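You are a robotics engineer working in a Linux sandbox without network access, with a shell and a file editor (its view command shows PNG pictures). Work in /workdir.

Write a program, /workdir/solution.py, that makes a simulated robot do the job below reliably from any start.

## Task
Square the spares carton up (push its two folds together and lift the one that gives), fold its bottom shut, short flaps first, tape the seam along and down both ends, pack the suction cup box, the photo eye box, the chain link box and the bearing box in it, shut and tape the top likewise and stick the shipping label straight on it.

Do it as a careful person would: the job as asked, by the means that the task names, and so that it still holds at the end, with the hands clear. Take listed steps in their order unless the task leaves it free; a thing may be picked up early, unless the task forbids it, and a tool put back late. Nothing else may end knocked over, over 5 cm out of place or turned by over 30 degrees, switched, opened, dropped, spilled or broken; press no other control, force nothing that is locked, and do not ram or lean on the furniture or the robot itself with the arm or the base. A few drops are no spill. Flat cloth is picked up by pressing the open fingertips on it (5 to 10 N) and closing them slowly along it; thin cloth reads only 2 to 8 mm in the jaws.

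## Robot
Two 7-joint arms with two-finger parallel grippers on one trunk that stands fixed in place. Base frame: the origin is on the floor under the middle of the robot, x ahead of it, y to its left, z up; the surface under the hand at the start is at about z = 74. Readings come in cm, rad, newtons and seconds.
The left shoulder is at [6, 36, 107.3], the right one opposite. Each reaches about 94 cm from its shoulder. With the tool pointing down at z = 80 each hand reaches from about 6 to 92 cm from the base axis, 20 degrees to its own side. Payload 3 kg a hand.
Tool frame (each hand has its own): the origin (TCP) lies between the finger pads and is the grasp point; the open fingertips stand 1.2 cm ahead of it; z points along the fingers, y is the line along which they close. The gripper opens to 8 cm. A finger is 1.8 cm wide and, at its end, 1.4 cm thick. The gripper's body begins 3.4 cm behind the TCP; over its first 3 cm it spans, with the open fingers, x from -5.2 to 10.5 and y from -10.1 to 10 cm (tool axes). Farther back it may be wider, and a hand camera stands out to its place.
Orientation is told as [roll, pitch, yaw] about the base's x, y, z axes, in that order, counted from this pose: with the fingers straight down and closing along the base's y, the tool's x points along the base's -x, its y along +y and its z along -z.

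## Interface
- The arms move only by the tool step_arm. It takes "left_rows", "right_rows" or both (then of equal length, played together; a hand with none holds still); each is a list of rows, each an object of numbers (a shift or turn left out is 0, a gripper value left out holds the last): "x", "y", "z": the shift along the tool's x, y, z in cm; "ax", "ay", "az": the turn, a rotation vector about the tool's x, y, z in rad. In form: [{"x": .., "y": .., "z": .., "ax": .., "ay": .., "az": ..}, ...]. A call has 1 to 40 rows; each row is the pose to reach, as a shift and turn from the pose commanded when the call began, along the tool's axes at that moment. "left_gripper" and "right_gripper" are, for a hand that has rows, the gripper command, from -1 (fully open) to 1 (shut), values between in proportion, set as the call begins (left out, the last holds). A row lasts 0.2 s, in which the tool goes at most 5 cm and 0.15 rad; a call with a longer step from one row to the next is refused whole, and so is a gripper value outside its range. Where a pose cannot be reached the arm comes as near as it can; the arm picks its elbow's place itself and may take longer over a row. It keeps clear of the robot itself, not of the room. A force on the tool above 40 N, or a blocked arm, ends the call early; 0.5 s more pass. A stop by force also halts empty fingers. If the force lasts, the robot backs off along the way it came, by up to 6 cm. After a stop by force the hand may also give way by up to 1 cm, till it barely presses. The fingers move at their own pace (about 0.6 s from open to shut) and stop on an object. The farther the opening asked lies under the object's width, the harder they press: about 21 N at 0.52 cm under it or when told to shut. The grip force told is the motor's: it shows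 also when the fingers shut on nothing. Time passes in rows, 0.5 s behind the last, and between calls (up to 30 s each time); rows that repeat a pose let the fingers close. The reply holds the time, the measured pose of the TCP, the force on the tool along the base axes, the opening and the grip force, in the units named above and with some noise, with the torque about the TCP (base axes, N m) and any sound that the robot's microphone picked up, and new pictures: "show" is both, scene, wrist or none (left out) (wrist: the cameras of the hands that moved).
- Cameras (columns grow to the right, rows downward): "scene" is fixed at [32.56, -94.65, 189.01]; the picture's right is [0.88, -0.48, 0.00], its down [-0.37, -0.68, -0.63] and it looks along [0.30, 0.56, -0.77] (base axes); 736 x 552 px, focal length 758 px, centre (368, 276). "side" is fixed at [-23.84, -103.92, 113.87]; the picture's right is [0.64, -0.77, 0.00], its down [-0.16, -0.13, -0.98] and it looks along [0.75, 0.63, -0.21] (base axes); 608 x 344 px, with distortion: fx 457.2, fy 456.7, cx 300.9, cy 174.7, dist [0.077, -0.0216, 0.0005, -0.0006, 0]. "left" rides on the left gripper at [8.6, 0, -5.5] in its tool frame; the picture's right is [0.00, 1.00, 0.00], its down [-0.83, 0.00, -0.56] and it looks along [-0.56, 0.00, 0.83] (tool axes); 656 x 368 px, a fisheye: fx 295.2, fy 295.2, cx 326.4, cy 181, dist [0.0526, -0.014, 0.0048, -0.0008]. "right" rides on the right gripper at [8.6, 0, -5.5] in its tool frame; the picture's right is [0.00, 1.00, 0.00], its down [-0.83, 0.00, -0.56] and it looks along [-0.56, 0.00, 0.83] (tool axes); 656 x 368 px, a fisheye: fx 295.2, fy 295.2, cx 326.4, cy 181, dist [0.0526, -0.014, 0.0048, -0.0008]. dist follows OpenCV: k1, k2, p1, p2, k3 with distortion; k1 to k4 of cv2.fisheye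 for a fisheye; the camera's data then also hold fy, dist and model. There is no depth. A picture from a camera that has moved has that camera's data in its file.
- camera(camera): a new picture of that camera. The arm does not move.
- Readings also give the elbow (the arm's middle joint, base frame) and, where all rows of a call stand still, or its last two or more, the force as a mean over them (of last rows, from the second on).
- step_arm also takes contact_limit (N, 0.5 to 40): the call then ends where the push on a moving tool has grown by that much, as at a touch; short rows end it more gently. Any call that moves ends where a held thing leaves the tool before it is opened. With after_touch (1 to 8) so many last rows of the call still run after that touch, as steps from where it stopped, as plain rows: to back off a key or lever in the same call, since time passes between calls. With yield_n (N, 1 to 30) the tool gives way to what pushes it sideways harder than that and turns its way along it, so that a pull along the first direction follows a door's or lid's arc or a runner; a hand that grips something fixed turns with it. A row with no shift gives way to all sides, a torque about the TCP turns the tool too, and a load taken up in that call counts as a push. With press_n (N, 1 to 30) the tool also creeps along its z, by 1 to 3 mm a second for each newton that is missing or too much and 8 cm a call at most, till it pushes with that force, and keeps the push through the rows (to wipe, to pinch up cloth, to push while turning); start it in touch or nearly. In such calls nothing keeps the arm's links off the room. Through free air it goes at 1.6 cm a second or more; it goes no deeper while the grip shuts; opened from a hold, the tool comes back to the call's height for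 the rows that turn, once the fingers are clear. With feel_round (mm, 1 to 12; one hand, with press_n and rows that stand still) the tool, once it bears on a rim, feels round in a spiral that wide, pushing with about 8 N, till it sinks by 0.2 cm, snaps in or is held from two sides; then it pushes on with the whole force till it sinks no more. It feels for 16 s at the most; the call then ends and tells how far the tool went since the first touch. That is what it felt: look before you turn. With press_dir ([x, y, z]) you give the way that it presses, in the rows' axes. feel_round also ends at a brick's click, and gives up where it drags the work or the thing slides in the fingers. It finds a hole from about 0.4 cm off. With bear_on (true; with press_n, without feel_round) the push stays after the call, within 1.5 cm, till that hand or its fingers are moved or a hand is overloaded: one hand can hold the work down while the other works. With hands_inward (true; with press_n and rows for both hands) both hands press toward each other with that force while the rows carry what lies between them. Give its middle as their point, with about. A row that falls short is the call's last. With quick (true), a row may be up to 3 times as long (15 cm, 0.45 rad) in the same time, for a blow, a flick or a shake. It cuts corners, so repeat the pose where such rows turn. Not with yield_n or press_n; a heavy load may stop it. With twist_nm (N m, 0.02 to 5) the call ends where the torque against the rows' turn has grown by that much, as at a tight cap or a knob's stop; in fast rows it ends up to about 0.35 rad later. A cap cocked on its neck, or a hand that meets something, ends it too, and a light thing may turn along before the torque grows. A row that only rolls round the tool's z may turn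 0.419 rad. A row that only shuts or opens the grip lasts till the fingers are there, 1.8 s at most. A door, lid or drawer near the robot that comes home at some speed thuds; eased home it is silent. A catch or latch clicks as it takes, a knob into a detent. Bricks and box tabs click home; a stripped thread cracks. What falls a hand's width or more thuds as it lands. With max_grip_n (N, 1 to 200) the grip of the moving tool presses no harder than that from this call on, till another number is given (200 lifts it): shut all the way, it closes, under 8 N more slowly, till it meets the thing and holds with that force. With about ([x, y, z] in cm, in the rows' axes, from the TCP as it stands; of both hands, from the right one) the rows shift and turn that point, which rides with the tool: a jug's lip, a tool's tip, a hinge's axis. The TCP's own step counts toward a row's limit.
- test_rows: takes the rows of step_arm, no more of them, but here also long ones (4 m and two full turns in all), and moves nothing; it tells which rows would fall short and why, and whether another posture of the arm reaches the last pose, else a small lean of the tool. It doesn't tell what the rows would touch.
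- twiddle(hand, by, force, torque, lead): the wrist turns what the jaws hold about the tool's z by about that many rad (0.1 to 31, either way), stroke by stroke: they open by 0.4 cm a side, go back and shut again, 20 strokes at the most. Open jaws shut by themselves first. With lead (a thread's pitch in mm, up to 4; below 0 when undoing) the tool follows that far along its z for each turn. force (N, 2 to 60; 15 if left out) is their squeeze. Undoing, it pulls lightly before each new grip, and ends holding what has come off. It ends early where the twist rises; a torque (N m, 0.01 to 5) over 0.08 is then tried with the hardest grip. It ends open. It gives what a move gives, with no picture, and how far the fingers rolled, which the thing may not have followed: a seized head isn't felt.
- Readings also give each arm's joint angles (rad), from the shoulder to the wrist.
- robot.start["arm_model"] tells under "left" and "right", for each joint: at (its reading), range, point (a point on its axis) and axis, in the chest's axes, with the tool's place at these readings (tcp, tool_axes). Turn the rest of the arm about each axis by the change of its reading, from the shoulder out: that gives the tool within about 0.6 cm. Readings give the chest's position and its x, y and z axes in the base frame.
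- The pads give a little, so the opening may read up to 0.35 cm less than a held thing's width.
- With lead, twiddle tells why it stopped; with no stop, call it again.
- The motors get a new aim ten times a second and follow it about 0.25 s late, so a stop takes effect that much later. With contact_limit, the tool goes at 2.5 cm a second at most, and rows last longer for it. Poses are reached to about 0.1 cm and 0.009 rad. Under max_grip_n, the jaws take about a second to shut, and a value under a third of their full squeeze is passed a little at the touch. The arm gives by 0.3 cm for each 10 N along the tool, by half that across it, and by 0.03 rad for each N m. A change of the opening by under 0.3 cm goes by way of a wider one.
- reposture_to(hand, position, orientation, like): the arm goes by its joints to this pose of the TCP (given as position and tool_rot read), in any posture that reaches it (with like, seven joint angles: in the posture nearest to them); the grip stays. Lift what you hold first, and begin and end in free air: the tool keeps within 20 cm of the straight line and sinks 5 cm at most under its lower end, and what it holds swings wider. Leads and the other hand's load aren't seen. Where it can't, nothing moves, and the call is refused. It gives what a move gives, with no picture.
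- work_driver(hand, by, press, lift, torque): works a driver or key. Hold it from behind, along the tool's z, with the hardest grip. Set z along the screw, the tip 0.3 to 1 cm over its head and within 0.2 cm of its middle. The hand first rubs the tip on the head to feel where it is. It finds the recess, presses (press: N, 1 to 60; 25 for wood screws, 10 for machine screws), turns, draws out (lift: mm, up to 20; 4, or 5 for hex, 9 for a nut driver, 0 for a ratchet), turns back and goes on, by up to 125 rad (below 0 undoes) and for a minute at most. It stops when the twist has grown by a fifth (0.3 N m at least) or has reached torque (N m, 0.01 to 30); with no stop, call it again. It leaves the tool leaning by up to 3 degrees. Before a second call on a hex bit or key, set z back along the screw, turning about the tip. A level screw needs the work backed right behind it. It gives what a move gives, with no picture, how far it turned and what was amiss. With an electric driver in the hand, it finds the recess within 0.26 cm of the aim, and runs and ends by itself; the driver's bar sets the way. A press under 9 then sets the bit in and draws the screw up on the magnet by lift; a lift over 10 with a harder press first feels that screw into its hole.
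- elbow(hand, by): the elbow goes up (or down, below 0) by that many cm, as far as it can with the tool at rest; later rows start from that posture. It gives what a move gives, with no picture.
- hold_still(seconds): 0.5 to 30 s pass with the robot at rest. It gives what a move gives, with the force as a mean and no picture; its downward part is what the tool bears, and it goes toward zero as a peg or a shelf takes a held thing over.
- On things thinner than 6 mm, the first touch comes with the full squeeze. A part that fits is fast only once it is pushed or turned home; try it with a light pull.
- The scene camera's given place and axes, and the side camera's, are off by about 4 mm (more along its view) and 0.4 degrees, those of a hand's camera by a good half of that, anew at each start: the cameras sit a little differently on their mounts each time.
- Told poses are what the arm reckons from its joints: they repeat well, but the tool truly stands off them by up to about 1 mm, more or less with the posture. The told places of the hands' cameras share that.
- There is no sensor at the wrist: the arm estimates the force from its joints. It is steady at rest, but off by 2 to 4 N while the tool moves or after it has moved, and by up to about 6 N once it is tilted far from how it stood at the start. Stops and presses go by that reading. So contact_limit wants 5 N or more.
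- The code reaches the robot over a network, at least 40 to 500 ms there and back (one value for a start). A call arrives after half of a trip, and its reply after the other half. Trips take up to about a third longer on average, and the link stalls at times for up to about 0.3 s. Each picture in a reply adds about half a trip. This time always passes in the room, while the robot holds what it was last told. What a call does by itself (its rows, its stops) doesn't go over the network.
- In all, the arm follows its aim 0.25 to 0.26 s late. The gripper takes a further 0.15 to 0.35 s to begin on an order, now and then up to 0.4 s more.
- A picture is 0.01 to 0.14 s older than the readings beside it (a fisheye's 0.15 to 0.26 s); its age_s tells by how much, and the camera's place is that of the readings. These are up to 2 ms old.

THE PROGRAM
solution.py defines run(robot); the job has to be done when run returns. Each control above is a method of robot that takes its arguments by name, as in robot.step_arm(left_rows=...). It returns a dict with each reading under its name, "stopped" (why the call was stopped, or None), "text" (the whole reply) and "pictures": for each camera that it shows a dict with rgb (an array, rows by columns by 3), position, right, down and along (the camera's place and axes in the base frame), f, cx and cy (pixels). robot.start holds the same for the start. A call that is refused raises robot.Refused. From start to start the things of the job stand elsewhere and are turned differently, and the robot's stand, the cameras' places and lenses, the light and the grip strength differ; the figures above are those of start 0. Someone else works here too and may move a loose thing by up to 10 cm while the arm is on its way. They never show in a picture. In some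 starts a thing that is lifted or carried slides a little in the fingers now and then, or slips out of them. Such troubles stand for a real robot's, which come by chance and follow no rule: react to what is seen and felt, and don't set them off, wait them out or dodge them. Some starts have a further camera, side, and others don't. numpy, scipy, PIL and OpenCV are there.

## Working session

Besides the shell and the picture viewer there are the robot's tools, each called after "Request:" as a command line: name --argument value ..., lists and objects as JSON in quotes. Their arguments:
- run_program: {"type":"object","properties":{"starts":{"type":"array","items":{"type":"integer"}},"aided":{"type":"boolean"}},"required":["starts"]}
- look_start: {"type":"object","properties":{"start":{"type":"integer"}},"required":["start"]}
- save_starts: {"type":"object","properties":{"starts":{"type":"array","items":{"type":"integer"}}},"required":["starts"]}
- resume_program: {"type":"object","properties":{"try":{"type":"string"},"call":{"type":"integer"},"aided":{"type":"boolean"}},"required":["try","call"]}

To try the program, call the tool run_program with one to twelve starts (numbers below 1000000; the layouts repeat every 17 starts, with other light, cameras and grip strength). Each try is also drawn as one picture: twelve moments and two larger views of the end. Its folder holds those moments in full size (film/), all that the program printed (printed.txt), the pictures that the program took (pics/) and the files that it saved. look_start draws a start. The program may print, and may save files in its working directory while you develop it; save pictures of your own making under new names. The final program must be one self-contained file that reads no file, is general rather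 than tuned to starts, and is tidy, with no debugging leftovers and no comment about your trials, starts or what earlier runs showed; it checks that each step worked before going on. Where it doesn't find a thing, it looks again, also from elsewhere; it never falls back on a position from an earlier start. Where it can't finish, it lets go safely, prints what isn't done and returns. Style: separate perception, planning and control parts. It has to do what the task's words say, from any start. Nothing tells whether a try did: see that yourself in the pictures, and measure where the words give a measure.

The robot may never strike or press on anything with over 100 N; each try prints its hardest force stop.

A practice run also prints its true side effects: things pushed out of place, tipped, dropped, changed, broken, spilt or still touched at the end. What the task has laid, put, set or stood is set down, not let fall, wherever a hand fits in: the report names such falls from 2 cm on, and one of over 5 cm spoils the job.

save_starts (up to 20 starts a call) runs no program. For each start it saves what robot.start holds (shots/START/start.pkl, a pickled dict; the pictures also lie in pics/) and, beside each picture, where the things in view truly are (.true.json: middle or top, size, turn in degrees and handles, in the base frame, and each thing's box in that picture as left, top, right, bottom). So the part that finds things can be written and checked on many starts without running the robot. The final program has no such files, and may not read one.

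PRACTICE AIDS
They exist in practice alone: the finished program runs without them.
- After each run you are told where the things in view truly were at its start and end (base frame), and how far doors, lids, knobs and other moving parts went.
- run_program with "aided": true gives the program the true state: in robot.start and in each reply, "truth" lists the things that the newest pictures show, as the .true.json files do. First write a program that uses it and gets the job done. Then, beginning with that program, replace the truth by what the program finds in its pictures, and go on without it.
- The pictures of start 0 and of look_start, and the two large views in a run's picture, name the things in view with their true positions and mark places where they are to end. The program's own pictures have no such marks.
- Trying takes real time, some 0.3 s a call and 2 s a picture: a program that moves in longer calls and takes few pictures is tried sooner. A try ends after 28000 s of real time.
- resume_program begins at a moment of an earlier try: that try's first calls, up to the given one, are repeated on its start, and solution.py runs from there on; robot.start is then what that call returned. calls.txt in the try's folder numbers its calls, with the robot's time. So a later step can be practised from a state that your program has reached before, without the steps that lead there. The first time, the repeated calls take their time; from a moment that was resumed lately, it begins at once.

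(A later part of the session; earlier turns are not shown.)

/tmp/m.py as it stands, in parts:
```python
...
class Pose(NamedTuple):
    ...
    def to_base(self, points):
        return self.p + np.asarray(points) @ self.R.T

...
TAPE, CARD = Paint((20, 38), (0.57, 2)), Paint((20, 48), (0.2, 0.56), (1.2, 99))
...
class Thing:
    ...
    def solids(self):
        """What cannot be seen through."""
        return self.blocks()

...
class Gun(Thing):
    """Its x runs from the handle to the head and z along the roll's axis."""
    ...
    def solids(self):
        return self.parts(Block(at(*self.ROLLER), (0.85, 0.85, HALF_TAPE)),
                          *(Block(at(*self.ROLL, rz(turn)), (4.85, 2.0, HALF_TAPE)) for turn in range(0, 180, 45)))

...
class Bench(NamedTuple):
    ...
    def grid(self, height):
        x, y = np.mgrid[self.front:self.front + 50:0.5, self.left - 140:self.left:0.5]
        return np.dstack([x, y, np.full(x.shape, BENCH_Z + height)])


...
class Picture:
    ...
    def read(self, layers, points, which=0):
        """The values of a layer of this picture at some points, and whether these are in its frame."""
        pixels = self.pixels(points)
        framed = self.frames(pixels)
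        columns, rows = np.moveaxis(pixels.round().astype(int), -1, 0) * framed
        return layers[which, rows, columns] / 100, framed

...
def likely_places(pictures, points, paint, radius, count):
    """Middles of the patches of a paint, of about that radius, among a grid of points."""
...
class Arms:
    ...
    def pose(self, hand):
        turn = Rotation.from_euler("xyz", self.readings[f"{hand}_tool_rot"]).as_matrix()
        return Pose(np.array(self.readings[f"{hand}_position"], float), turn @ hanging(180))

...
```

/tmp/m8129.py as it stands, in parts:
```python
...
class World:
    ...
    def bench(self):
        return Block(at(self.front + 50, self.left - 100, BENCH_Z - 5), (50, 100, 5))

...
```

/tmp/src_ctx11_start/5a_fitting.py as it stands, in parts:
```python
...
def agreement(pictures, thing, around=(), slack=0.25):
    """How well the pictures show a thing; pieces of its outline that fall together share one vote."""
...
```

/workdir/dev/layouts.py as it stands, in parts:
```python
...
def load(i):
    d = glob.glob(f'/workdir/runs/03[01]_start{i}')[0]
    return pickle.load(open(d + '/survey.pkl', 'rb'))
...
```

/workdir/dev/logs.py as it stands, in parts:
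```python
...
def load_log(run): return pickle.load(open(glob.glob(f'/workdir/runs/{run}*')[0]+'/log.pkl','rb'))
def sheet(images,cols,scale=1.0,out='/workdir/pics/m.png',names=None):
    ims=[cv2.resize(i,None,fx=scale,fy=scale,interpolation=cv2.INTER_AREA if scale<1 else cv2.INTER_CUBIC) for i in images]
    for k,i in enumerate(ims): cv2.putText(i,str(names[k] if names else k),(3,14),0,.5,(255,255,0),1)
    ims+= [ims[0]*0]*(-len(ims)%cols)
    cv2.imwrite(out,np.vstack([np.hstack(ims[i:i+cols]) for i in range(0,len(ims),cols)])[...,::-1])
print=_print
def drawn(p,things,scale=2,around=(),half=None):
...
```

```bash
cd /workdir; ls -la runs/055_start44 runs/ | grep -v "^d.* 0[0-4]\|05[0-4]" | head -30; tail -3 runs/055_start44/calls.txt; cat runs/055_start44/printed.txt; free -m; cat /sys/fs/cgroup/memory.max /sys/fs/cgroup/memory.peak 2>/dev/null; cat /sys/fs/cgroup/memory.events 2>/dev/null; df -h /workdir /tmp; du -sh runs /tmp; ps aux --sort=-rss | head -5 | cut -c1-200
```

```text
runs/:
total 13756
drwxr-xr-x 110 agent agent    4096 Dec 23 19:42 .
drwxr-xr-x   8 agent agent    4096 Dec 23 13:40 ..
drwxr-xr-x   4 agent agent    4096 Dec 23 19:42 055_start36
drwxr-xr-x   4 agent agent    4096 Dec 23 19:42 055_start37
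drwxr-xr-x   4 agent agent    4096 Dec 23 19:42 055_start39
drwxr-xr-x   4 agent agent    4096 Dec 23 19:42 055_start41
drwxr-xr-x   4 agent agent    4096 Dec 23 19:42 055_start42
drwxr-xr-x   4 agent agent    4096 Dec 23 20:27 055_start43
drwxr-xr-x   4 agent agent    4096 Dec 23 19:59 055_start44
drwxr-xr-x   4 agent agent    4096 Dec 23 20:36 055_start45
drwxr-xr-x   4 agent agent    4096 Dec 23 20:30 055_start46
drwxr-xr-x   4 agent agent    4096 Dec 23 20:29 055_start47
drwxr-xr-x   4 agent agent    4096 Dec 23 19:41 055_start48
drwxr-xr-x   4 agent agent    4096 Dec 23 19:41 055_start49
-rw-r--r--   1 agent agent 5362422 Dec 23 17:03 heldbox.pkl
-rw-r--r--   1 agent agent 8267660 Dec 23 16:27 taped.pkl

runs/055_start44:
total 1616
drwxr-xr-x   4 agent agent    4096 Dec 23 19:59 .
drwxr-xr-x 110 agent agent    4096 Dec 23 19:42 ..
-rw-r--r--   1 agent agent    5896 Jan  1  1970 calls.txt
drwxr-xr-x   2 agent agent    4096 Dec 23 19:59 film
-rw-r--r--   1 agent agent 1492312 Jan  1  1970 film.png
drwxr-xr-x   2 agent agent    4096 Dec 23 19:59 pics
-rw-r--r--   1 agent agent     132 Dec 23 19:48 printed.txt
-rw-r--r--   1 agent agent  129790 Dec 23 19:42 solution.py
272 494.1 s hold_still
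273 494.1 s camera
274 495.2 s camera
  [233] TROUBLE s1 the left hand does not hold what it should < shift:2302 take:2291 taking_box:1422 [78.  9. 76.] [ 54. -56. 110.]
               total        used        free      shared  buff/cache   available
Mem:            3984         367        3467          13         380        3616
Swap:              0           0           0
Filesystem      Size  Used Avail Use% Mounted on
/dev/vda        252G  4.3G   77G   6% /
/dev/vda        252G  4.3G   77G   6% /
2.8G	runs
5.7M	/tmp
USER       PID %CPU %MEM    VSZ   RSS TTY      STAT START   TIME COMMAND
root         1  0.4  0.3  67744 14456 ?        S<Ll 11:07   2:44 /process_api --firecracker-init --addr 0.0.0.0:2024 --max-ws-buffer-size 32768 --block-local-connections --log-vsock-port 5002 --contro
agent    32238  0.0  0.1   7112  4228 ?        R    20:37   0:00 ps aux --sort=-rss
agent    32240  0.0  0.0   7696  3332 ?        S    20:37   0:00 cut -c1-200du: cannot read directory '/tmp/bash_tool_f7f50cc9-e011-4f3a-bfd5-76e619a69048': Permission denied
```

```bash
cd /workdir; sed -n '/^4 taping/,/^5 turn/p;/^9 pack/,/^12 stick/p' runs/055_start45/lines.txt | cut -c1-170; echo; sed -n '/^2 squar/,/^3 fold/p' runs/055_start46/lines.txt | cut -c1-170;  for r in runs/055_start4[3567]; do echo -n "$r: "; grep -E "find_carton" $r/lines.txt | grep -v ")L" | head -1 | cut -c1-80; grep find_gun $r/lines.txt | cut -c1-90; done
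```

```text
4 taping the bottom [612]
  [667] find_gun G(86.3,-56.3,76.9,4) e0.1 roller[-0.  0.  0.] 7s
  [719] find_held G(81.8,-43.3,102.2,-150) e0.2 roller[ 0.  -0.1 -0.2] slid [0.1 0.  0.2] 4
  [719] track_carton C(66.1,-16.0,30) k90 f49,87,52,-14 e0.0/0/0
  [741] felt 6 -1.4 -1.5 -1.3 -2.2 -1.5 0.3 4.3
  [763] felt 8 -6.1 -5.5 -5.0 -5.1 -5.1 -5.2 -4.0 -1.4 3.1
  [808] felt 10 -0.9 -0.0 -0.3 -0.4 -0.0 -0.1 -0.2 1.3 3.4 6.6 7.2
  [828] heard snap
  [844] heard thud
  [844] TROUBLE s4 stopped (right hand): the held thing left the tool < return_gun:2411 go_to_start:2127 go:2115  [ 48.  42. 114.] [ 73. -59.  92.]
  [866] find_gun None  6s
  [900] find_gun G(91.7,-28.9,76.9,-145)  12s
  [922] find_carton C(66.0,-16.0,30) k90 f90,90,90,90 e0.1/1/0
  [922] is_taped True [1. 1. 1.]
  [948] find_gun G(91.8,-28.9,76.9,-145) e0.2 roller[-0.2 -0.2  0. ] 5s
  [980] find_gun G(85.0,-35.0,76.9,-146) e0.2 roller[-0.2 -0.1  0. ] 8s
  [1014] find_gun G(78.2,-41.1,76.9,-146) e0.2 roller[-0.2 -0.3  0. ] 8s
  [1054] find_gun G(71.6,-47.2,76.9,-146) e0.2 roller[-0.1 -0.1  0. ] 8s
  [1126] find_gun G(63.9,-55.2,76.9,-30) e0.1 roller[0. 0. 0.] 7s
  [1189] find_gun G(86.3,-56.3,76.9,4) e0.0 roller[-0.  -0.1  0. ] 7s
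5 turning the carton over [1189]
9 packing the bearing box [1555]
  [1566] find_box be B(65.2,31.0,75.7,-88) e0.0/1
  [1580] TROUBLE s9 stopped in row 7 (left hand): the held thing left the tool < pack:2342 put_in:2360 setting_box:1434 [65. 31. 93.] [ 67. -30. 105.]
  [1596] track_carton C(65.1,-6.8,57) k90 f-4,-4,-78,-4 e0.1/0/0
  [1596] find_packed be None 
  [1626] find_box be B(64.8,30.8,75.7,-94) e0.1/0
  [1640] find_box be B(64.9,30.8,75.7,-93) e0.0/1
  [1664] find_held B(63.0,-10.1,95.8,57) e0.1/0 slid [-0.1  0.  -0.1] 0
  [1667] track_carton C(65.2,-6.6,57) k90 f-4,-4,-78,-4 e0.1/0/0
  [1686] track_carton C(65.1,-6.8,57) k90 f-4,-4,-78,-4 e0.1/0/0
  [1686] find_packed be B(-4.7,0.1,-0.3,-0) e0.1/0
10 folding the top [1686]
  [1703] track_carton C(65.2,-6.8,57) k90 f-4,-4,-78,-4 e0.1/0/0
  [1733] find_carton C(65.1,-6.7,57) k90 f-3,66,-78,64 e0.1/0/2 6s
  [1756] track_carton C(65.2,-6.8,57) k90 f-3,66,-78,64 e0.1/0/0
  [1812] find_carton C(65.1,-6.7,57) k91 f50,84,37,88 e0.1/0/2 6s
  [1828] track_carton C(65.2,-6.7,57) k91 f50,84,37,88 e0.0/0/0
  [1854] find_carton C(66.1,-15.9,30) k90 f50,82,36,88 e0.1/0/1 6s
11 taping the top [1854]
  [1876] find_gun G(86.3,-56.3,76.9,4) e0.0 roller[-0.1 -0.1  0. ] 9s
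  [1905] TROUBLE s11 stopped (right hand): the held thing left the tool < tape:2377 use_gun:2426 go:2115  [ 54.  -8. 110.] [ 73. -50.  84.]
  [1925] find_gun G(76.4,-47.8,76.9,14) e0.1 roller[0.1 0.  0. ] 9s
  [1941] find_carton C(66.0,-15.9,30) k90 f48,85,36,85 e0.1/0/2
  [1941] is_taped False [0.   0.95 0.  ]
  [1959] find_gun G(76.4,-47.8,76.9,14) e0.1 roller[ 0.2 -0.   0. ] 7s
  [2005] find_held G(81.6,-43.3,94.9,-150) e0.3 roller[-0.1  0.  -0.3] slid [-0.1 -0.   0.1] 2
  [2005] track_carton C(66.1,-15.9,30) k90 f48,85,36,85 e0.1/0/0
  [2028] felt 6 -1.8 -2.2 -2.9 -1.2 -1.5 0.7 2.9
  [2051] felt 8 -5.5 -5.4 -5.4 -5.1 -4.8 -4.9 -3.6 -0.9 3.6
  [2097] felt 9 -0.1 -0.8 -0.6 -0.6 0.0 -1.0 1.6 3.8 6.0 7.4
  [2116] heard snap
  [2154] find_gun G(86.3,-56.4,76.9,4) e0.1 roller[-0.  0.  0.] 6s
  [2168] find_carton C(66.1,-16.0,29) k90 f90,90,90,90 e0.1/0/0
  [2168] is_taped True [1. 1. 1.]
12 sticking the label on [2168]

2 squaring the carton up [228]
  [236] track_carton C(64.2,-27.4,1)L k3 f2,0,-1,0 e0.2/0/0
  [258] TROUBLE s2 stopped in row 14 (right hand): the force on the tool passed its limit at 45 N (the readings are from after th < work:2254 opening:1090 [64. -6. 75.] [
  [267] heard thud
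  [274] find_carton C(63.8,-25.5,1)L k3 f4,2,-0,-1 e0.2/1/3
  [283] track_carton C(63.8,-25.5,1)L k3 f4,2,-0,-1 e0.2/1/0
  [317] find_carton C(63.8,-24.2,1)L k31 f0,1,-2,0 e0.1/1/1
  [326] track_carton C(63.7,-24.1,1)L k31 f0,1,-2,0 e0.1/0/0
  [352] find_carton C(69.7,-16.8,20) k27 f-1,1,0,-0 e0.0/1/1
  [375] track_carton C(69.6,-16.6,20) k27 f-1,1,0,-0 e0.1/1/0
  [409] find_carton C(66.0,-14.1,59) k89 f-3,0,1,-0 e0.3/0/3 8s
3 folding the bottom [409]
runs/055_start43:   [252] find_carton C(69.0,-17.2,24) k26 f-2,0,1,-0 e0.1/0/2
  [486] find_gun G(85.9,-52.7,76.9,-12) e0.2 roller[-0.2 -0.1  0. ] 29s
  [729] find_gun G(86.1,-52.6,76.9,-12) e0.2 roller[-0.2 -0.3  0. ] 8s
  [1379] find_gun G(86.1,-52.6,76.9,-12) e0.3 roller[-0.2 -0.3  0. ] 9s
  [1597] find_gun G(86.1,-52.5,76.9,-12) e0.2 roller[-0.2 -0.3  0. ] 7s
runs/055_start45:   [370] find_carton C(67.9,-18.1,30) k29 f-1,-0,1,1 e0.1/0/1
  [667] find_gun G(86.3,-56.3,76.9,4) e0.1 roller[-0.  0.  0.] 7s
  [866] find_gun None  6s
  [900] find_gun G(91.7,-28.9,76.9,-145)  12s
  [948] find_gun G(91.8,-28.9,76.9,-145) e0.2 roller[-0.2 -0.2  0. ] 5s
  [980] find_gun G(85.0,-35.0,76.9,-146) e0.2 roller[-0.2 -0.1  0. ] 8s
  [1014] find_gun G(78.2,-41.1,76.9,-146) e0.2 roller[-0.2 -0.3  0. ] 8s
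  [1054] find_gun G(71.6,-47.2,76.9,-146) e0.2 roller[-0.1 -0.1  0. ] 8s
  [1126] find_gun G(63.9,-55.2,76.9,-30) e0.1 roller[0. 0. 0.] 7s
  [1189] find_gun G(86.3,-56.3,76.9,4) e0.0 roller[-0.  -0.1  0. ] 7s
  [1876] find_gun G(86.3,-56.3,76.9,4) e0.0 roller[-0.1 -0.1  0. ] 9s
  [1925] find_gun G(76.4,-47.8,76.9,14) e0.1 roller[0.1 0.  0. ] 9s
  [1959] find_gun G(76.4,-47.8,76.9,14) e0.1 roller[ 0.2 -0.   0. ] 7s
  [2154] find_gun G(86.3,-56.4,76.9,4) e0.1 roller[-0.  0.  0.] 6s
runs/055_start46:   [352] find_carton C(69.7,-16.8,20) k27 f-1,1,0,-0 e0.0/1/1
  [611] find_gun G(86.3,-57.2,76.9,34) e0.0 roller[-0.  -0.1  0. ] 10s
  [852] find_gun None  5s
  [887] find_gun G(86.3,-57.2,76.9,34) e0.1 roller[0.  0.1 0. ] 13s
  [1496] find_gun G(86.3,-57.1,76.9,34) e0.0 roller[-0.1  0.   0. ] 9s
  [1695] find_gun None  7s
  [1735] find_gun G(86.4,-57.1,76.9,34) e0.1 roller[ 0.1 -0.1  0. ] 13s
runs/055_start47:   [308] find_carton C(69.0,-17.4,25) k27 f0,0,1,0 e0.1/0/2
  [545] find_gun G(79.5,-64.8,76.9,10) e0.1 roller[0.1 0.  0. ] 8s
  [817] find_gun None 
  [854] find_gun G(79.4,-64.9,76.9,10) e0.3 roller[0.3 0.2 0. ] 13s
  [1520] find_gun G(79.5,-64.8,76.9,10) e0.2 roller[0.2 0.1 0. ] 9s
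  [1738] find_gun G(79.3,-64.9,76.9,10) e0.1 roller[0.1 0.  0. ] 7s
```

```bash
cd /workdir; dmesg 2>&1 | tail -5 | cut -c1-220; ls -la runs/055_start36 runs/055_start36/pics | head -20; wc -l runs/055_start{36,37,39,41,42,48,49}/calls.txt 2>&1 | head; ls -la runs/055_start45/log.pkl
cat > /tmp/a2.py <<'E'
exec(open('/workdir/dev/logs.py').read())
ims=[]
for r in ('055_start45','055_start46','055_start47'):
    L=load_log(r); G=[(a,o) for s,n,a,k,o in L if n=='find_gun']
    for i,(a,o) in enumerate(G):
        if o is None:
            ims+=[drawn(p,[G[i+1][1]],1) for p in a[0]]; print(r,len(a[0]),[p.pose.p.round() for p in a[0]])
            pickle.dump((a,G[i+1][1]),open(f'/tmp/gun_{r}_{i}.pkl','wb'))
sheet(ims,2,0.8)
E
OMP_NUM_THREADS=1 python3 /tmp/a2.py; cat src/5b_finding.py
```

```text
bash: line 297: dmesg: command not found
runs/055_start36:
total 164
drwxr-xr-x   4 agent agent   4096 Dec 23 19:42 .
drwxr-xr-x 110 agent agent   4096 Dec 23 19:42 ..
drwxr-xr-x   2 agent agent  20480 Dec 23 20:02 .link
drwxr-xr-x   2 agent agent   4096 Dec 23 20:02 pics
-rw-r--r--   1 agent agent    327 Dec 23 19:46 printed.txt
-rw-r--r--   1 agent agent 129790 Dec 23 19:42 solution.py

runs/055_start36/pics:
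total 15516
drwxr-xr-x 2 agent agent   4096 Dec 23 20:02 .
drwxr-xr-x 4 agent agent   4096 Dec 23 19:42 ..
-rw-r--r-- 1 agent agent    269 Jan  1  1970 000_left.json
-rw-r--r-- 1 agent agent 298080 Jan  1  1970 000_left.png
-rw-r--r-- 1 agent agent    267 Jan  1  1970 000_right.json
-rw-r--r-- 1 agent agent 302118 Jan  1  1970 000_right.png
-rw-r--r-- 1 agent agent    195 Jan  1  1970 000_scene.json
-rw-r--r-- 1 agent agent 648217 Jan  1  1970 000_scene.png
-rw-r--r-- 1 agent agent    276 Jan  1  1970 000_side.json
wc: runs/055_start36/calls.txt: No such file or directory
wc: runs/055_start37/calls.txt: No such file or directory
wc: runs/055_start39/calls.txt: No such file or directory
wc: runs/055_start41/calls.txt: No such file or directory
wc: runs/055_start42/calls.txt: No such file or directory
wc: runs/055_start48/calls.txt: No such file or directory
wc: runs/055_start49/calls.txt: No such file or directory
0 total
-rw-r--r-- 1 agent agent 86370371 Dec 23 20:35 runs/055_start45/log.pkl
055_start45 2 [array([ 69., -46., 113.]), array([ 66., -64., 113.])]
055_start46 2 [array([ 68., -41., 108.]), array([ 63., -71., 108.])]
055_start46 2 [array([ 69., -41., 108.]), array([ 63., -71., 108.])]
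055_start47 2 [array([ 67., -55., 113.]), array([ 64., -73., 113.])]


# ============================================== perception: finding the things

SLIGHTLY = (0.5, 0.5, 3.0)      # spreads of a shift and a turn


def likely_places(pictures, points, paint, radius, count):
    """Middles of the patches of a paint, of about that radius, among a grid of points."""
    votes, weights = 0.0, 0.1
    for picture in pictures:
        tint, framed = picture.read(picture.tint(paint), points)
        weight = framed * (45 / norm(points - picture.pose.p).clip(min=45)) ** 2
        votes, weights = votes + weight * tint, weights + weight
    patches = np.subtract(*(cv2.GaussianBlur(votes / weights, (0, 0), size * radius, borderType=cv2.BORDER_CONSTANT) for size in (1.4, 3)))
    peaks = (patches == cv2.dilate(patches, np.ones((9, 9)))) & (patches > max(0.012, 0.15 * patches.max()))
    return points[peaks][np.argsort(-patches[peaks])[:count]]


def nearest_views(pictures, thing, around, count=3):
    points = thing.outline().mean(1)
    return sorted(pictures, key=lambda picture: -picture.shows(points, around).sum() / picture.pose.distance(thing.pose))[:count]


def best_fit(pictures, guesses, span, turn, around=(), pivot=None, least=(0.2, 0.3)):
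    """The best of some guesses at a rigid thing, fitted; None unless its edges and its paint agree at least so well."""
    def fitted(guess):
        views = nearest_views(pictures, guess, around)
        return searched(views, searched(views, guess, span, turn, 0.8, around, pivot), 0.6, 8, 0.3, around, pivot)

    found = max(map(fitted, guesses), key=lambda found: agreement(pictures, found, around), default=None)
    if found is None:
        return None
    found = refined(pictures, partial(found.slid, pivot or at(*found.pose.p)), SLIGHTLY, around)
    return found if np.greater(agreement(pictures, found, around)[1:], least).all() else None


def ways_to_lie(spare, x, y, ground):
    sizes = [spare.size[first:] + spare.size[:first] for first in range(3)]
    return [Box(at(x, y, ground + size[2] / 2), size, spare.paint) for size in sizes]


def find_box(pictures, world, spare):
    places = likely_places(pictures, world.bench.grid(0.7 * spare.size[2]), spare.paint, 3.0, 4)
    guesses = [box for x, y, _ in places for box in ways_to_lie(spare, x, y, BENCH_Z)]
    return best_fit(pictures, guesses, 3.2, 90, world.solids(without=[world.boxes.get(spare)]))


def find_gun(pictures, world):
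    around, guesses = world.solids(without=[world.gun]), []
    for height, axes in Gun.WAYS_TO_REST:
        for place in likely_places(pictures, world.bench.grid(height), TAPE, 5.0, 3):
            gun = Gun(at(*place, axes) @ at(*-Gun.ROLL))
            guesses.append(searched(nearest_views(pictures, gun, around), gun, 4.5, 180, 1.5, around, at(*place)))
    guesses.sort(key=lambda gun: agreement(pictures, gun, around, 0.9))
    return best_fit(pictures, guesses[-5:], 1.6, 10, around, least=(0.14, 0.25))


def find_feeder(pictures, world):
    places = likely_places(pictures, world.bench.grid(Feeder.HEIGHT), WHITE, 4.0, 4)
    return best_fit(pictures, [Feeder(at(*place)) for place in places], 3.2, 70, world.solids(without=[world.feeder]))


def find_label(pictures, place):
    return best_fit(pictures, [Label(place)], 4.8, 40)


def find_held(pictures, thing, tool):
    """A thing between the fingers, where it may have slid and turned."""
    return best_fit(pictures, [thing], 2.4, 25, pivot=tool @ at(axes=rx(90)))


def reshaped(pictures, carton, around=()):
    """The carton with its walls and flaps at the angles that the pictures show."""
    def best(options):
        return max(options, key=lambda option: agreement(pictures, option, around, 0.4).total + 2 * (option is options[0]))

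    def vary(x, y, yaw, skew, *flaps):
        return replace(carton.moved(x, y, yaw), flaps=tuple(np.add(carton.flaps, flaps))).with_skew(carton.skew + skew)

    if carton.flaps == SHUT:
        return refined(pictures, replace(carton, skew=90.0).moved, SLIGHTLY, around)
    for which in () if carton.lies else (BACK_FLAP, FRONT_FLAP, LEFT_FLAP, RIGHT_FLAP):
        carton = best([carton] + [carton.with_flap(which, angle) for angle in range(-95, 96, 5)])
    return refined(pictures, vary, SLIGHTLY + (3,) * 5, around)


def find_carton(pictures, world, guesses):
    """The carton in about one of the guessed shapes, near where it was guessed or, failing that, farther off."""
    around = world.solids(without=[world.carton])

    def fitted(guess, span, turn):
        views = nearest_views(pictures, guess, around)
        return reshaped(views, searched(views, searched(views, guess, span, turn, 1.2, around), 1.2, 6, 0.4, around), around)

    for span, turn, enough in ((2.4, 10, 0.3), (13, 50, 0.22)):
        found = max((fitted(guess, span, turn) for guess in guesses), key=lambda found: agreement(pictures, found, around))
        if agreement(pictures, found, around).edges > enough:
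            return found
    return None


def track_carton(pictures, carton, around=()):
    """The carton's exact place, if it still stands about where it did."""
    near, far = (refined(pictures, searched(pictures, guess, 1.5, 5, 0.5, around).moved, SLIGHTLY, around)
                 for guess in (carton, searched(pictures, carton, 11, 20, 1.2, around)))
    here, there = agreement(pictures, near, around), agreement(pictures, far, around)
    return near if here.edges > 0.23 and (here.total > there.total or near.pose.distance(far.pose) < 0.5) else None


def find_packed(pictures, carton, spare):
    """A box in the open carton, told in the carton's frame."""
    walls, floor = carton.solids(), carton.pose.p[2] + FLOOR
    x, y = np.mgrid[-HALF_WIDTH:HALF_WIDTH:0.5, -HALF_LENGTH:HALF_LENGTH:0.5]
    places = likely_places(pictures, carton.pose.to_base(np.dstack([x, y, 0 * x])), spare.paint, 3.0, 2)
    guesses = [box for x, y, _ in places for ground in (floor, floor + 3.1) for box in ways_to_lie(spare, x, y, ground)]
    box = best_fit(pictures, guesses, 3.2, 90, walls)
    if box is None:
        return None
    box = refined(pictures, box.moved, SLIGHTLY + (0.5,), walls)
    return replace(box, pose=carton.pose.inverse() @ box.pose)


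def tape_cover(pictures, carton):
    """For the seam and both its ends, the share that is seen to differ from the card on either side."""
    def covered(picture, lines):
        layers = np.log(cv2.GaussianBlur(picture.rgb, (0, 0), 1.2) + 8.0).transpose(2, 0, 1)
        card, tape = 100 * picture.read(layers, lines[..., None, :], np.arange(3))[0].reshape(2, 2, -1, 3)
        seen = picture.shows(lines.reshape(-1, 3), carton.solids()).reshape(4, -1).all(0)
        return seen & (norm(card[:, None] - tape).min((0, 1)) > 0.2)

    parts = zip(*(carton.tape_lines(aside) for aside in (-5.0, 5.0, -0.8, 0.8)))
    return [np.any([covered(picture, np.array(lines)) for picture in pictures], 0).mean() for lines in parts]


def is_taped(pictures, carton):
    return carton.flaps == SHUT and np.greater(tape_cover(pictures, carton), (0.7, 0.87, 0.7)).all()


def find_flat_carton(pictures, bench):
    guesses = [Carton.lying(x, y, 0) for x, y, _ in likely_places(pictures, bench.grid(1.0), CARD, 10.0, 3)]
    guesses = [searched(nearest_views(pictures, guess, ()), guess, 7.5, 60, 1.5) for guess in guesses]
    return best_fit(pictures, guesses, 1.6, 6, least=(0.2, -1))


def find_bench(pictures):
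    def edge(start, end, direction, places):
        line = pieces_of(np.linspace((*start, BENCH_Z), (*end, BENCH_Z), 60)) + places[0] * np.array(direction)
        shifts = np.outer(places - places[0], direction)
        return places[np.argmax(sum(seen.nearness(0.3, shifts).sum(1) for seen in sightings(pictures, line, ())))]

    return Bench(edge((0, -70), (0, 20), (1, 0, 0), np.arange(48, 64, 0.25)), edge((60, 0), (105, 0), (0, 1, 0), np.arange(15, 60, 0.25)))


def find_world(pictures):
    world = World(find_bench(pictures))
    world.carton = find_flat_carton(pictures, world.bench)
    world.feeder = find_feeder(pictures, world)
    world.gun = find_gun(pictures, world)
    for spare in SPARES:
        world.boxes[spare] = find_box(pictures, world, spare)
    return world if len(world.things()) == 3 + len(SPARES) else None


def calibrated(pictures, world):
    """How the cameras sit on their mounts, and the world, such that pictures from all sides agree."""
    def changed(change):
        mountings = {hand: Pose(part[:3], Rotation.from_rotvec(part[3:], degrees=True).as_matrix())
                     for hand, part in zip(HANDS, change[:12].reshape(2, 6))}
        carton, gun, feeder, *boxes = (thing.moved(*part) for thing, part in zip(world.things(), change[12:].reshape(-1, 3)))
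        return mountings, World(world.bench, carton, gun, feeder, dict(zip(SPARES, boxes)))

    def scene(change):
        mountings, things = changed(change)
        return [picture.remounted(mountings[picture.hand]) for picture in pictures], things

    return changed(best_change(scene, (0.15, 0.15, 0.25, 0.15, 0.15, 0.15) * 2 + SLIGHTLY * len(world.things()), reaches=(3, 2, 1.5, 1.2, 1.2)))
```

View /workdir/pics/m.png

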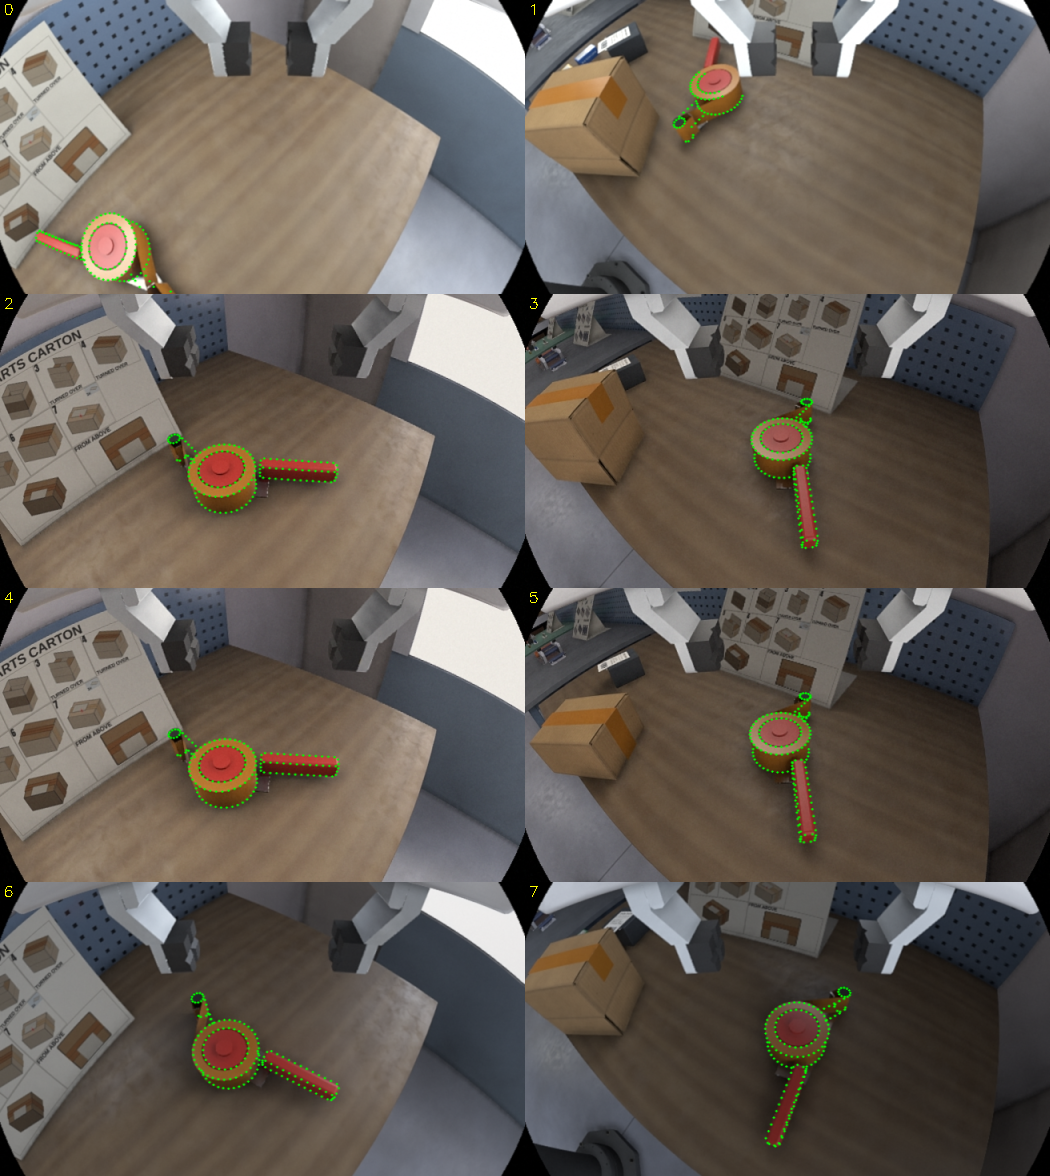

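```bash
cd /workdir; for s in 36 37 39 41 42 48 49; do echo "== $s $(ls runs/055_start$s/pics | tail -1) $(stat -c %y runs/055_start$s/pics | cut -c12-19)"; cat runs/055_start$s/printed.txt 2>/dev/null | cut -c1-220; done; cat src/4_camera.py src/5a_fitting.py
cat > /tmp/a3.py <<'E'
exec(open('/workdir/dev/logs.py').read())
for f in sorted(glob.glob('/tmp/gun_055*')):
    (P,w),g=pickle.load(open(f,'rb'))
    print(f,g.pose.to_base(Gun.ROLL),likely_places(P,w.bench.grid(2.9),TAPE,5.0,8)[:,:2].tolist(),agreement(P,g,w.solids(without=[w.gun])))
E
OMP_NUM_THREADS=1 python3 /tmp/a3.py
```

```text
== 36 362_left.png 20:02:22
  [128] TROUBLE s1 stopped in row 13 (left hand): the held thing left the tool < shift:2303 set_down:2313 setting_box:1434 [75. 26. 79.] [ 69. -22. 113.]
  [152] TROUBLE s1 stopped in row 2 (left hand): the force on the tool changed by as much as was asked < shift:2302 take:2291 taking_box:1421 [62. -4. 79.] [ 69. -22. 116.]
== 37 356_right.png 20:02:16
  [86] TROUBLE s1 stopped in row 2 (left hand): the force on the tool changed by as much as was asked < shift:2302 take:2291 taking_box:1421 [62. 15. 78.] [ 69. -22. 113.]
  [117] TROUBLE s1 stopped in row 11 (left hand): the held thing left the tool < shift:2303 set_down:2313 setting_box:1434 [74. 20. 79.] [ 69. -22. 116.]
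== 39 325_left.png 20:02:23
  [147] find_box su None 
== 41 366_right.png 20:02:20
== 42 332_right.png 20:02:20
== 48 338_right.png 20:02:24
  [48] find_world None  24s
  [158] TROUBLE s1 stopped in row 7 (left hand): the held thing left the tool < shift:2303 set_down:2313 setting_box:1434 [71. 11. 82.] [ 64. -30. 113.]
== 49 387_right.png 20:02:23
  [271] TROUBLE s1 the left hand does not hold what it should < shift:2303 set_down:2313 setting_box:1434 [59. 24. 81.] [ 54. -56. 110.]
  [484] TROUBLE s3 stopped in row 22 (right hand): the force on the tool passed its limit at 42 N (the readings are from after th < work:2254 folding_short_flaps:1222 [58. -5. 94.] [ 74. -23.  94.]


# ======================================================== perception: pictures

DIRECTIONS = 12


def edge_filter(angle):
    rows, columns = np.mgrid[-6:7, -6:7]
    across, along = columns * cos(angle) + rows * sin(angle), rows * cos(angle) - columns * sin(angle)
    kernel = across * np.exp(-across ** 2 / 1.6 - along ** 2 / 16)
    return 2 * kernel / np.abs(kernel).sum()


class Picture:
    """A hand camera's fisheye picture; the camera's x points right, its y down and its z ahead."""

    def __init__(self, data, hand, mounting, gap, other_arm):
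        self.hand, self.rgb, self.gap, self.other_arm = hand, np.asarray(data["rgb"], np.uint8), gap, other_arm
        axes = np.column_stack([data["right"], data["down"], data["along"]])
        self.told = Pose(np.array(data["position"], float), Rotation.from_matrix(axes).as_matrix())
        self.pose = self.told @ mounting
        self.focal, self.centre = np.array([data["f"], data["fy"]]), np.array([data["cx"], data["cy"]])
        self.bend = [*data["dist"][::-1], 1.0]

    def pixels(self, points):
        local = self.pose.to_local(points)
        off_axis = np.arctan2(norm(local[..., :2]), local[..., 2]).clip(max=1.45)[..., None]
        return self.centre + self.focal * unit(local[..., :2]) * off_axis * np.polyval(self.bend, off_axis ** 2)

    def local_rays(self, pixels):
        flat = (pixels - self.centre) / self.focal
        off_axis = bent = norm(flat)[..., None]
        for _ in range(8):
            off_axis = bent / np.polyval(self.bend, off_axis ** 2)
        return np.concatenate([unit(flat) * np.sin(off_axis), np.cos(off_axis)], -1)

    def on_level(self, pixels, height):
        rays = self.local_rays(pixels) @ self.pose.R.T
        return self.pose.p + rays * ((height - self.pose.p[2]) / np.minimum(rays[..., 2:], -0.02))

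    def frames(self, pixels):
        """Whether pixels lie inside the lens's circle and beside the hand's own fingers."""
        flat = (pixels - self.centre) / self.focal
        past_finger, down = np.abs(flat[..., 0]) - 0.044 * self.gap, flat[..., 1]
        on_hand = (down > 0.5) | (down > 0.23) & (past_finger > -0.03) & (past_finger < 0.9 * down)
        return (norm(flat) < 1.09) & ~on_hand & ((pixels > 3) & (pixels < np.subtract(self.rgb.shape[1::-1], 4))).all(-1)

    def shows(self, points, blocks):
        """Whether points are in the picture and not behind one of the blocks or the other arm."""
        seen, eye = self.frames(self.pixels(points)), self.pose.p
        for block in blocks:
            seen[seen] = ~block.crossed(eye, points[seen])
        rays, balls = points[seen] - eye, self.other_arm[:, :3] - eye
        along = np.clip(unit(rays) @ balls.T, 0, None)
        near = norm(balls) ** 2 - along ** 2 < self.other_arm[:, 3].clip(1.2, 5.0) ** 2
        seen[seen] = ~(near & (along < norm(rays)[:, None])).any(1)
        return seen

    def read(self, layers, points, which=0):
        """The values of a layer of this picture at some points, and whether these are in its frame."""
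        pixels = self.pixels(points)
        framed = self.frames(pixels)
        columns, rows = np.moveaxis(pixels.round().astype(int), -1, 0) * framed
        return layers[which, rows, columns] / 100, framed

    @lru_cache(maxsize=16)
    def tint(self, paint):
        """From 0 to 100, how well each pixel fits a paint."""
        hue, saturation, value = cv2.split(cv2.cvtColor(cv2.GaussianBlur(self.rgb.astype(np.float32), (0, 0), 0.8), cv2.COLOR_RGB2HSV))
        tint = 100
        for level, (low, high), blur in zip((wrapped(hue - 100) + 100, saturation, value / np.median(value[:260, 100:-100])), paint, (6, 0.08, 0.15)):
            tint = tint * np.clip(0.5 + np.minimum(level - low, high - level) / blur, 0, 1)
        return tint[None].astype(np.uint8)

    @cached_property
    def edges(self):
        """For each direction, from 0 to 100 how clearly an edge runs through each pixel."""
        detail = np.log(self.rgb.astype(np.float32) + 16)
        detail -= cv2.GaussianBlur(detail, (0, 0), 5)
        angles = np.arange(DIRECTIONS) * 180 / DIRECTIONS
        steps = np.array([np.sqrt((cv2.filter2D(detail, -1, edge_filter(angle)) ** 2).mean(-1)) for angle in angles])
        faint = 0.025 + 2.5 * np.median(steps[:, 40:240:3, 100:-100:3])
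        rows, columns = np.indices(self.rgb.shape[:2], np.float32)
        clear = np.maximum(steps - np.roll(steps, DIRECTIONS // 2, 0), 0) * (steps > 0.7 * steps.max(0))
        for step, kept, angle in zip(steps, clear, angles):
            x, y = float(cos(angle)), float(sin(angle))
            for side in (-1, 1):
                kept *= step >= cv2.remap(step, columns + side * x, rows + side * y, cv2.INTER_LINEAR)
        return (100 * clear ** 3 / (clear ** 3 + faint ** 3)).astype(np.uint8)

    def remounted(self, mounting):
        other = copy(self)
        other.pose, other.edges = self.told @ mounting, self.edges
        return other

    @lru_cache(maxsize=24)
    def nearness(self, slack):
        """Like edges, but within so many pixels, and less what is found all around anyway."""
        disc = cv2.getStructuringElement(cv2.MORPH_ELLIPSE, (2 * slack + 1,) * 2)
        wide = [cv2.GaussianBlur(cv2.dilate(edges, disc), (0, 0), slack / 2) for edges in self.edges]
        return np.array([near - 0.7 * cv2.blur(near, (25 + 4 * slack,) * 2) for near in wide], np.int8)


# ================================== perception: fitting a thing's model to edges

class Sighting(NamedTuple):
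    """Those pieces of an outline that a picture should show."""
    picture: Picture
    which: np.ndarray
    points: np.ndarray
    pixels: np.ndarray
    normals: np.ndarray
    directions: np.ndarray

    def nearness(self, slack, shifts=np.zeros(3)):
        """How well each piece, shifted so, is met by an edge within that many cm."""
        picture = self.picture
        size = slack * picture.focal[0] / np.median(norm(self.points - picture.pose.p))
        layers = picture.nearness(2 ** max(0, round(np.log2(size))))
        near, framed = picture.read(layers, self.points + shifts[..., None, :], self.directions)
        return (near - 0.1) * framed

    def pull(self, reach):
        """The pixels on the edges near the pieces, and their weights."""
        offsets = np.linspace(-2.5, 2.5, 41) * reach
        columns, rows = (self.pixels[:, None] + offsets[:, None] * self.normals[:, None]).transpose(2, 0, 1)
        edges = map_coordinates(self.picture.edges, np.broadcast_arrays(self.directions[:, None], rows, columns), float, order=1) / 100
        weights = edges * np.exp(-(offsets / reach) ** 2 / 2) + 1e-6
        return self.pixels + self.normals * (weights ** 2 @ offsets / (weights ** 2).sum(1))[:, None], np.sqrt(weights.max(1))


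def sightings(pictures, pieces, solids):
    points, found = pieces.mean(1), []
    for picture in pictures:
        starts, ends = picture.pixels(pieces).transpose(1, 0, 2)
        pixels, normals = picture.pixels(points), unit(ends - starts)[:, ::-1] * (1, -1)
        directions = np.round(np.arctan2(normals[:, 1], normals[:, 0]) / np.pi * DIRECTIONS).astype(int) % DIRECTIONS
        which = np.flatnonzero(picture.shows(points, solids) & (norm(ends - starts) > 1.5))
        if len(which):
            found.append(Sighting(picture, which, points[which], pixels[which], normals[which], directions[which]))
    return found


def outline_in(pictures, thing, around):
    return sightings(pictures, thing.outline(), [*thing.solids(), *around])


def paint_in(pictures, paintwork, solids, shifts=np.zeros((1, 3))):
    """For each shift, how well those points of some paintwork that should show have their paint."""
    found = [np.zeros((len(shifts), 0))]
    for picture, (paint, points) in itertools.product(pictures, paintwork.items()):
        tint, framed = picture.read(picture.tint(paint), points[picture.shows(points, solids)] + shifts[:, None])
        found.append(np.where(framed, tint, np.nan))
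    return np.hstack(found)


class Agreement(NamedTuple):
    total: float
    edges: float    # means, from 0 to 1
    paint: float


def agreement(pictures, thing, around=(), slack=0.25):
    """How well the pictures show a thing; pieces of its outline that fall together share one vote."""
    votes, weights = [np.zeros(8)], [np.ones(8)]
    for seen in outline_in(pictures, thing, around):
        spots = cKDTree(np.c_[seen.pixels, 4 * cos(seen.directions * 360 / DIRECTIONS), 4 * sin(seen.directions * 360 / DIRECTIONS)])
        votes.append(seen.nearness(slack))
        weights.append(1 / spots.query_ball_point(spots.data, 4.5, return_length=True))
    votes, weights = np.concatenate(votes), np.concatenate(weights)
    tints = paint_in(pictures, thing.paintwork(), [*thing.solids(), *around])
    return Agreement(votes @ weights + (tints - 0.3).sum(), votes @ weights / weights.sum(), tints.sum() / (tints.size + 4))


def searched(pictures, thing, span, turn, step, around=(), pivot=None):
    """The thing shifted and turned, in steps, to where it agrees best with the pictures."""
    pivot = pivot or at(*thing.pose.p)
    line = np.arange(-round(span / step), round(span / step) + 1) * step
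    shifts = np.array([(x, y, 0) for x in line for y in line if np.hypot(x, y) <= span + step / 2])
    radius = norm(pivot.to_local(thing.outline().mean(1))[:, :2]).mean()
    best, best_score = thing, -np.inf
    for angle in np.linspace(-turn, turn, 1 + 2 * int(np.ceil(np.radians(turn) * radius / step))):
        turned, moves = thing.slid(pivot, turn=angle), shifts @ pivot.R.T
        scores = np.nansum(paint_in(pictures, turned.paintwork(), [*turned.solids(), *around], moves) - 0.3, 1) - 0.01 * norm(shifts)
        scores += sum(seen.nearness(0.6 * step, moves).sum(1) for seen in outline_in(pictures, turned, around))
        if scores.max() > best_score:
            best, best_score = thing.slid(pivot, *shifts[scores.argmax(), :2], angle), scores.max()
    return best


def best_change(scene, spreads, around=(), reaches=(4, 3, 2, 1.5, 1.2, 1.2)):
    """The change, of about these sizes, with which scene(change) gives pictures and a thing that agree."""
    change = np.zeros(len(spreads))
    for reach in reaches:
        pictures, thing = scene(change)
        pulls = [(pictures.index(seen.picture), seen, *seen.pull(reach)) for seen in outline_in(pictures, thing, around)]

        def misses(change):
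            pictures, thing = scene(change)
            points = thing.outline().mean(1)
            return np.concatenate([change / spreads] + [
                weights * ((pictures[number].pixels(points[seen.which]) - goals) * seen.normals).sum(1)
                for number, seen, goals, weights in pulls])

        change = least_squares(misses, change, x_scale=spreads, loss="soft_l1", max_nfev=3).x
    return change


def refined(pictures, vary, spreads, around=()):
    return vary(*best_change(lambda change: (pictures, vary(*change)), spreads, around))
/tmp/gun_055_start45_1.pkl [ 89.3  -31.68  76.9 ] [[74.75, -6.5], [61.75, 26.0], [66.25, 17.5], [83.25, -34.0]] Agreement(total=np.float64(120.82333333333334), edges=np.float64(0.4248693834900732), paint=np.float64(0.5546892655367232))
/tmp/gun_055_start46_1.pkl [ 88.76 -54.45  76.9 ] [[78.5, 17.5], [76.5, -1.0], [68.5, 35.5], [85.0, -55.0], [98.0, -53.0]] Agreement(total=np.float64(251.71233333333333), edges=np.float64(0.48982701861495176), paint=np.float64(0.7735269709543567))
/tmp/gun_055_start46_4.pkl [ 88.85 -54.32  76.9 ] [[73.0, -8.5], [64.0, 7.5], [73.0, -22.0], [85.0, -55.0], [98.0, -53.0]] Agreement(total=np.float64(254.63866666666675), edges=np.float64(0.49191845519220445), paint=np.float64(0.7825726141078839))
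/tmp/gun_055_start47_1.pkl [ 82.78 -63.39  76.9 ] [[75.5, 8.5], [66.0, 26.0], [75.5, -4.0], [79.5, -63.5], [91.5, -66.0]] Agreement(total=np.float64(244.19583333333335), edges=np.float64(0.47523395320935824), paint=np.float64(0.7547540983606559))
```

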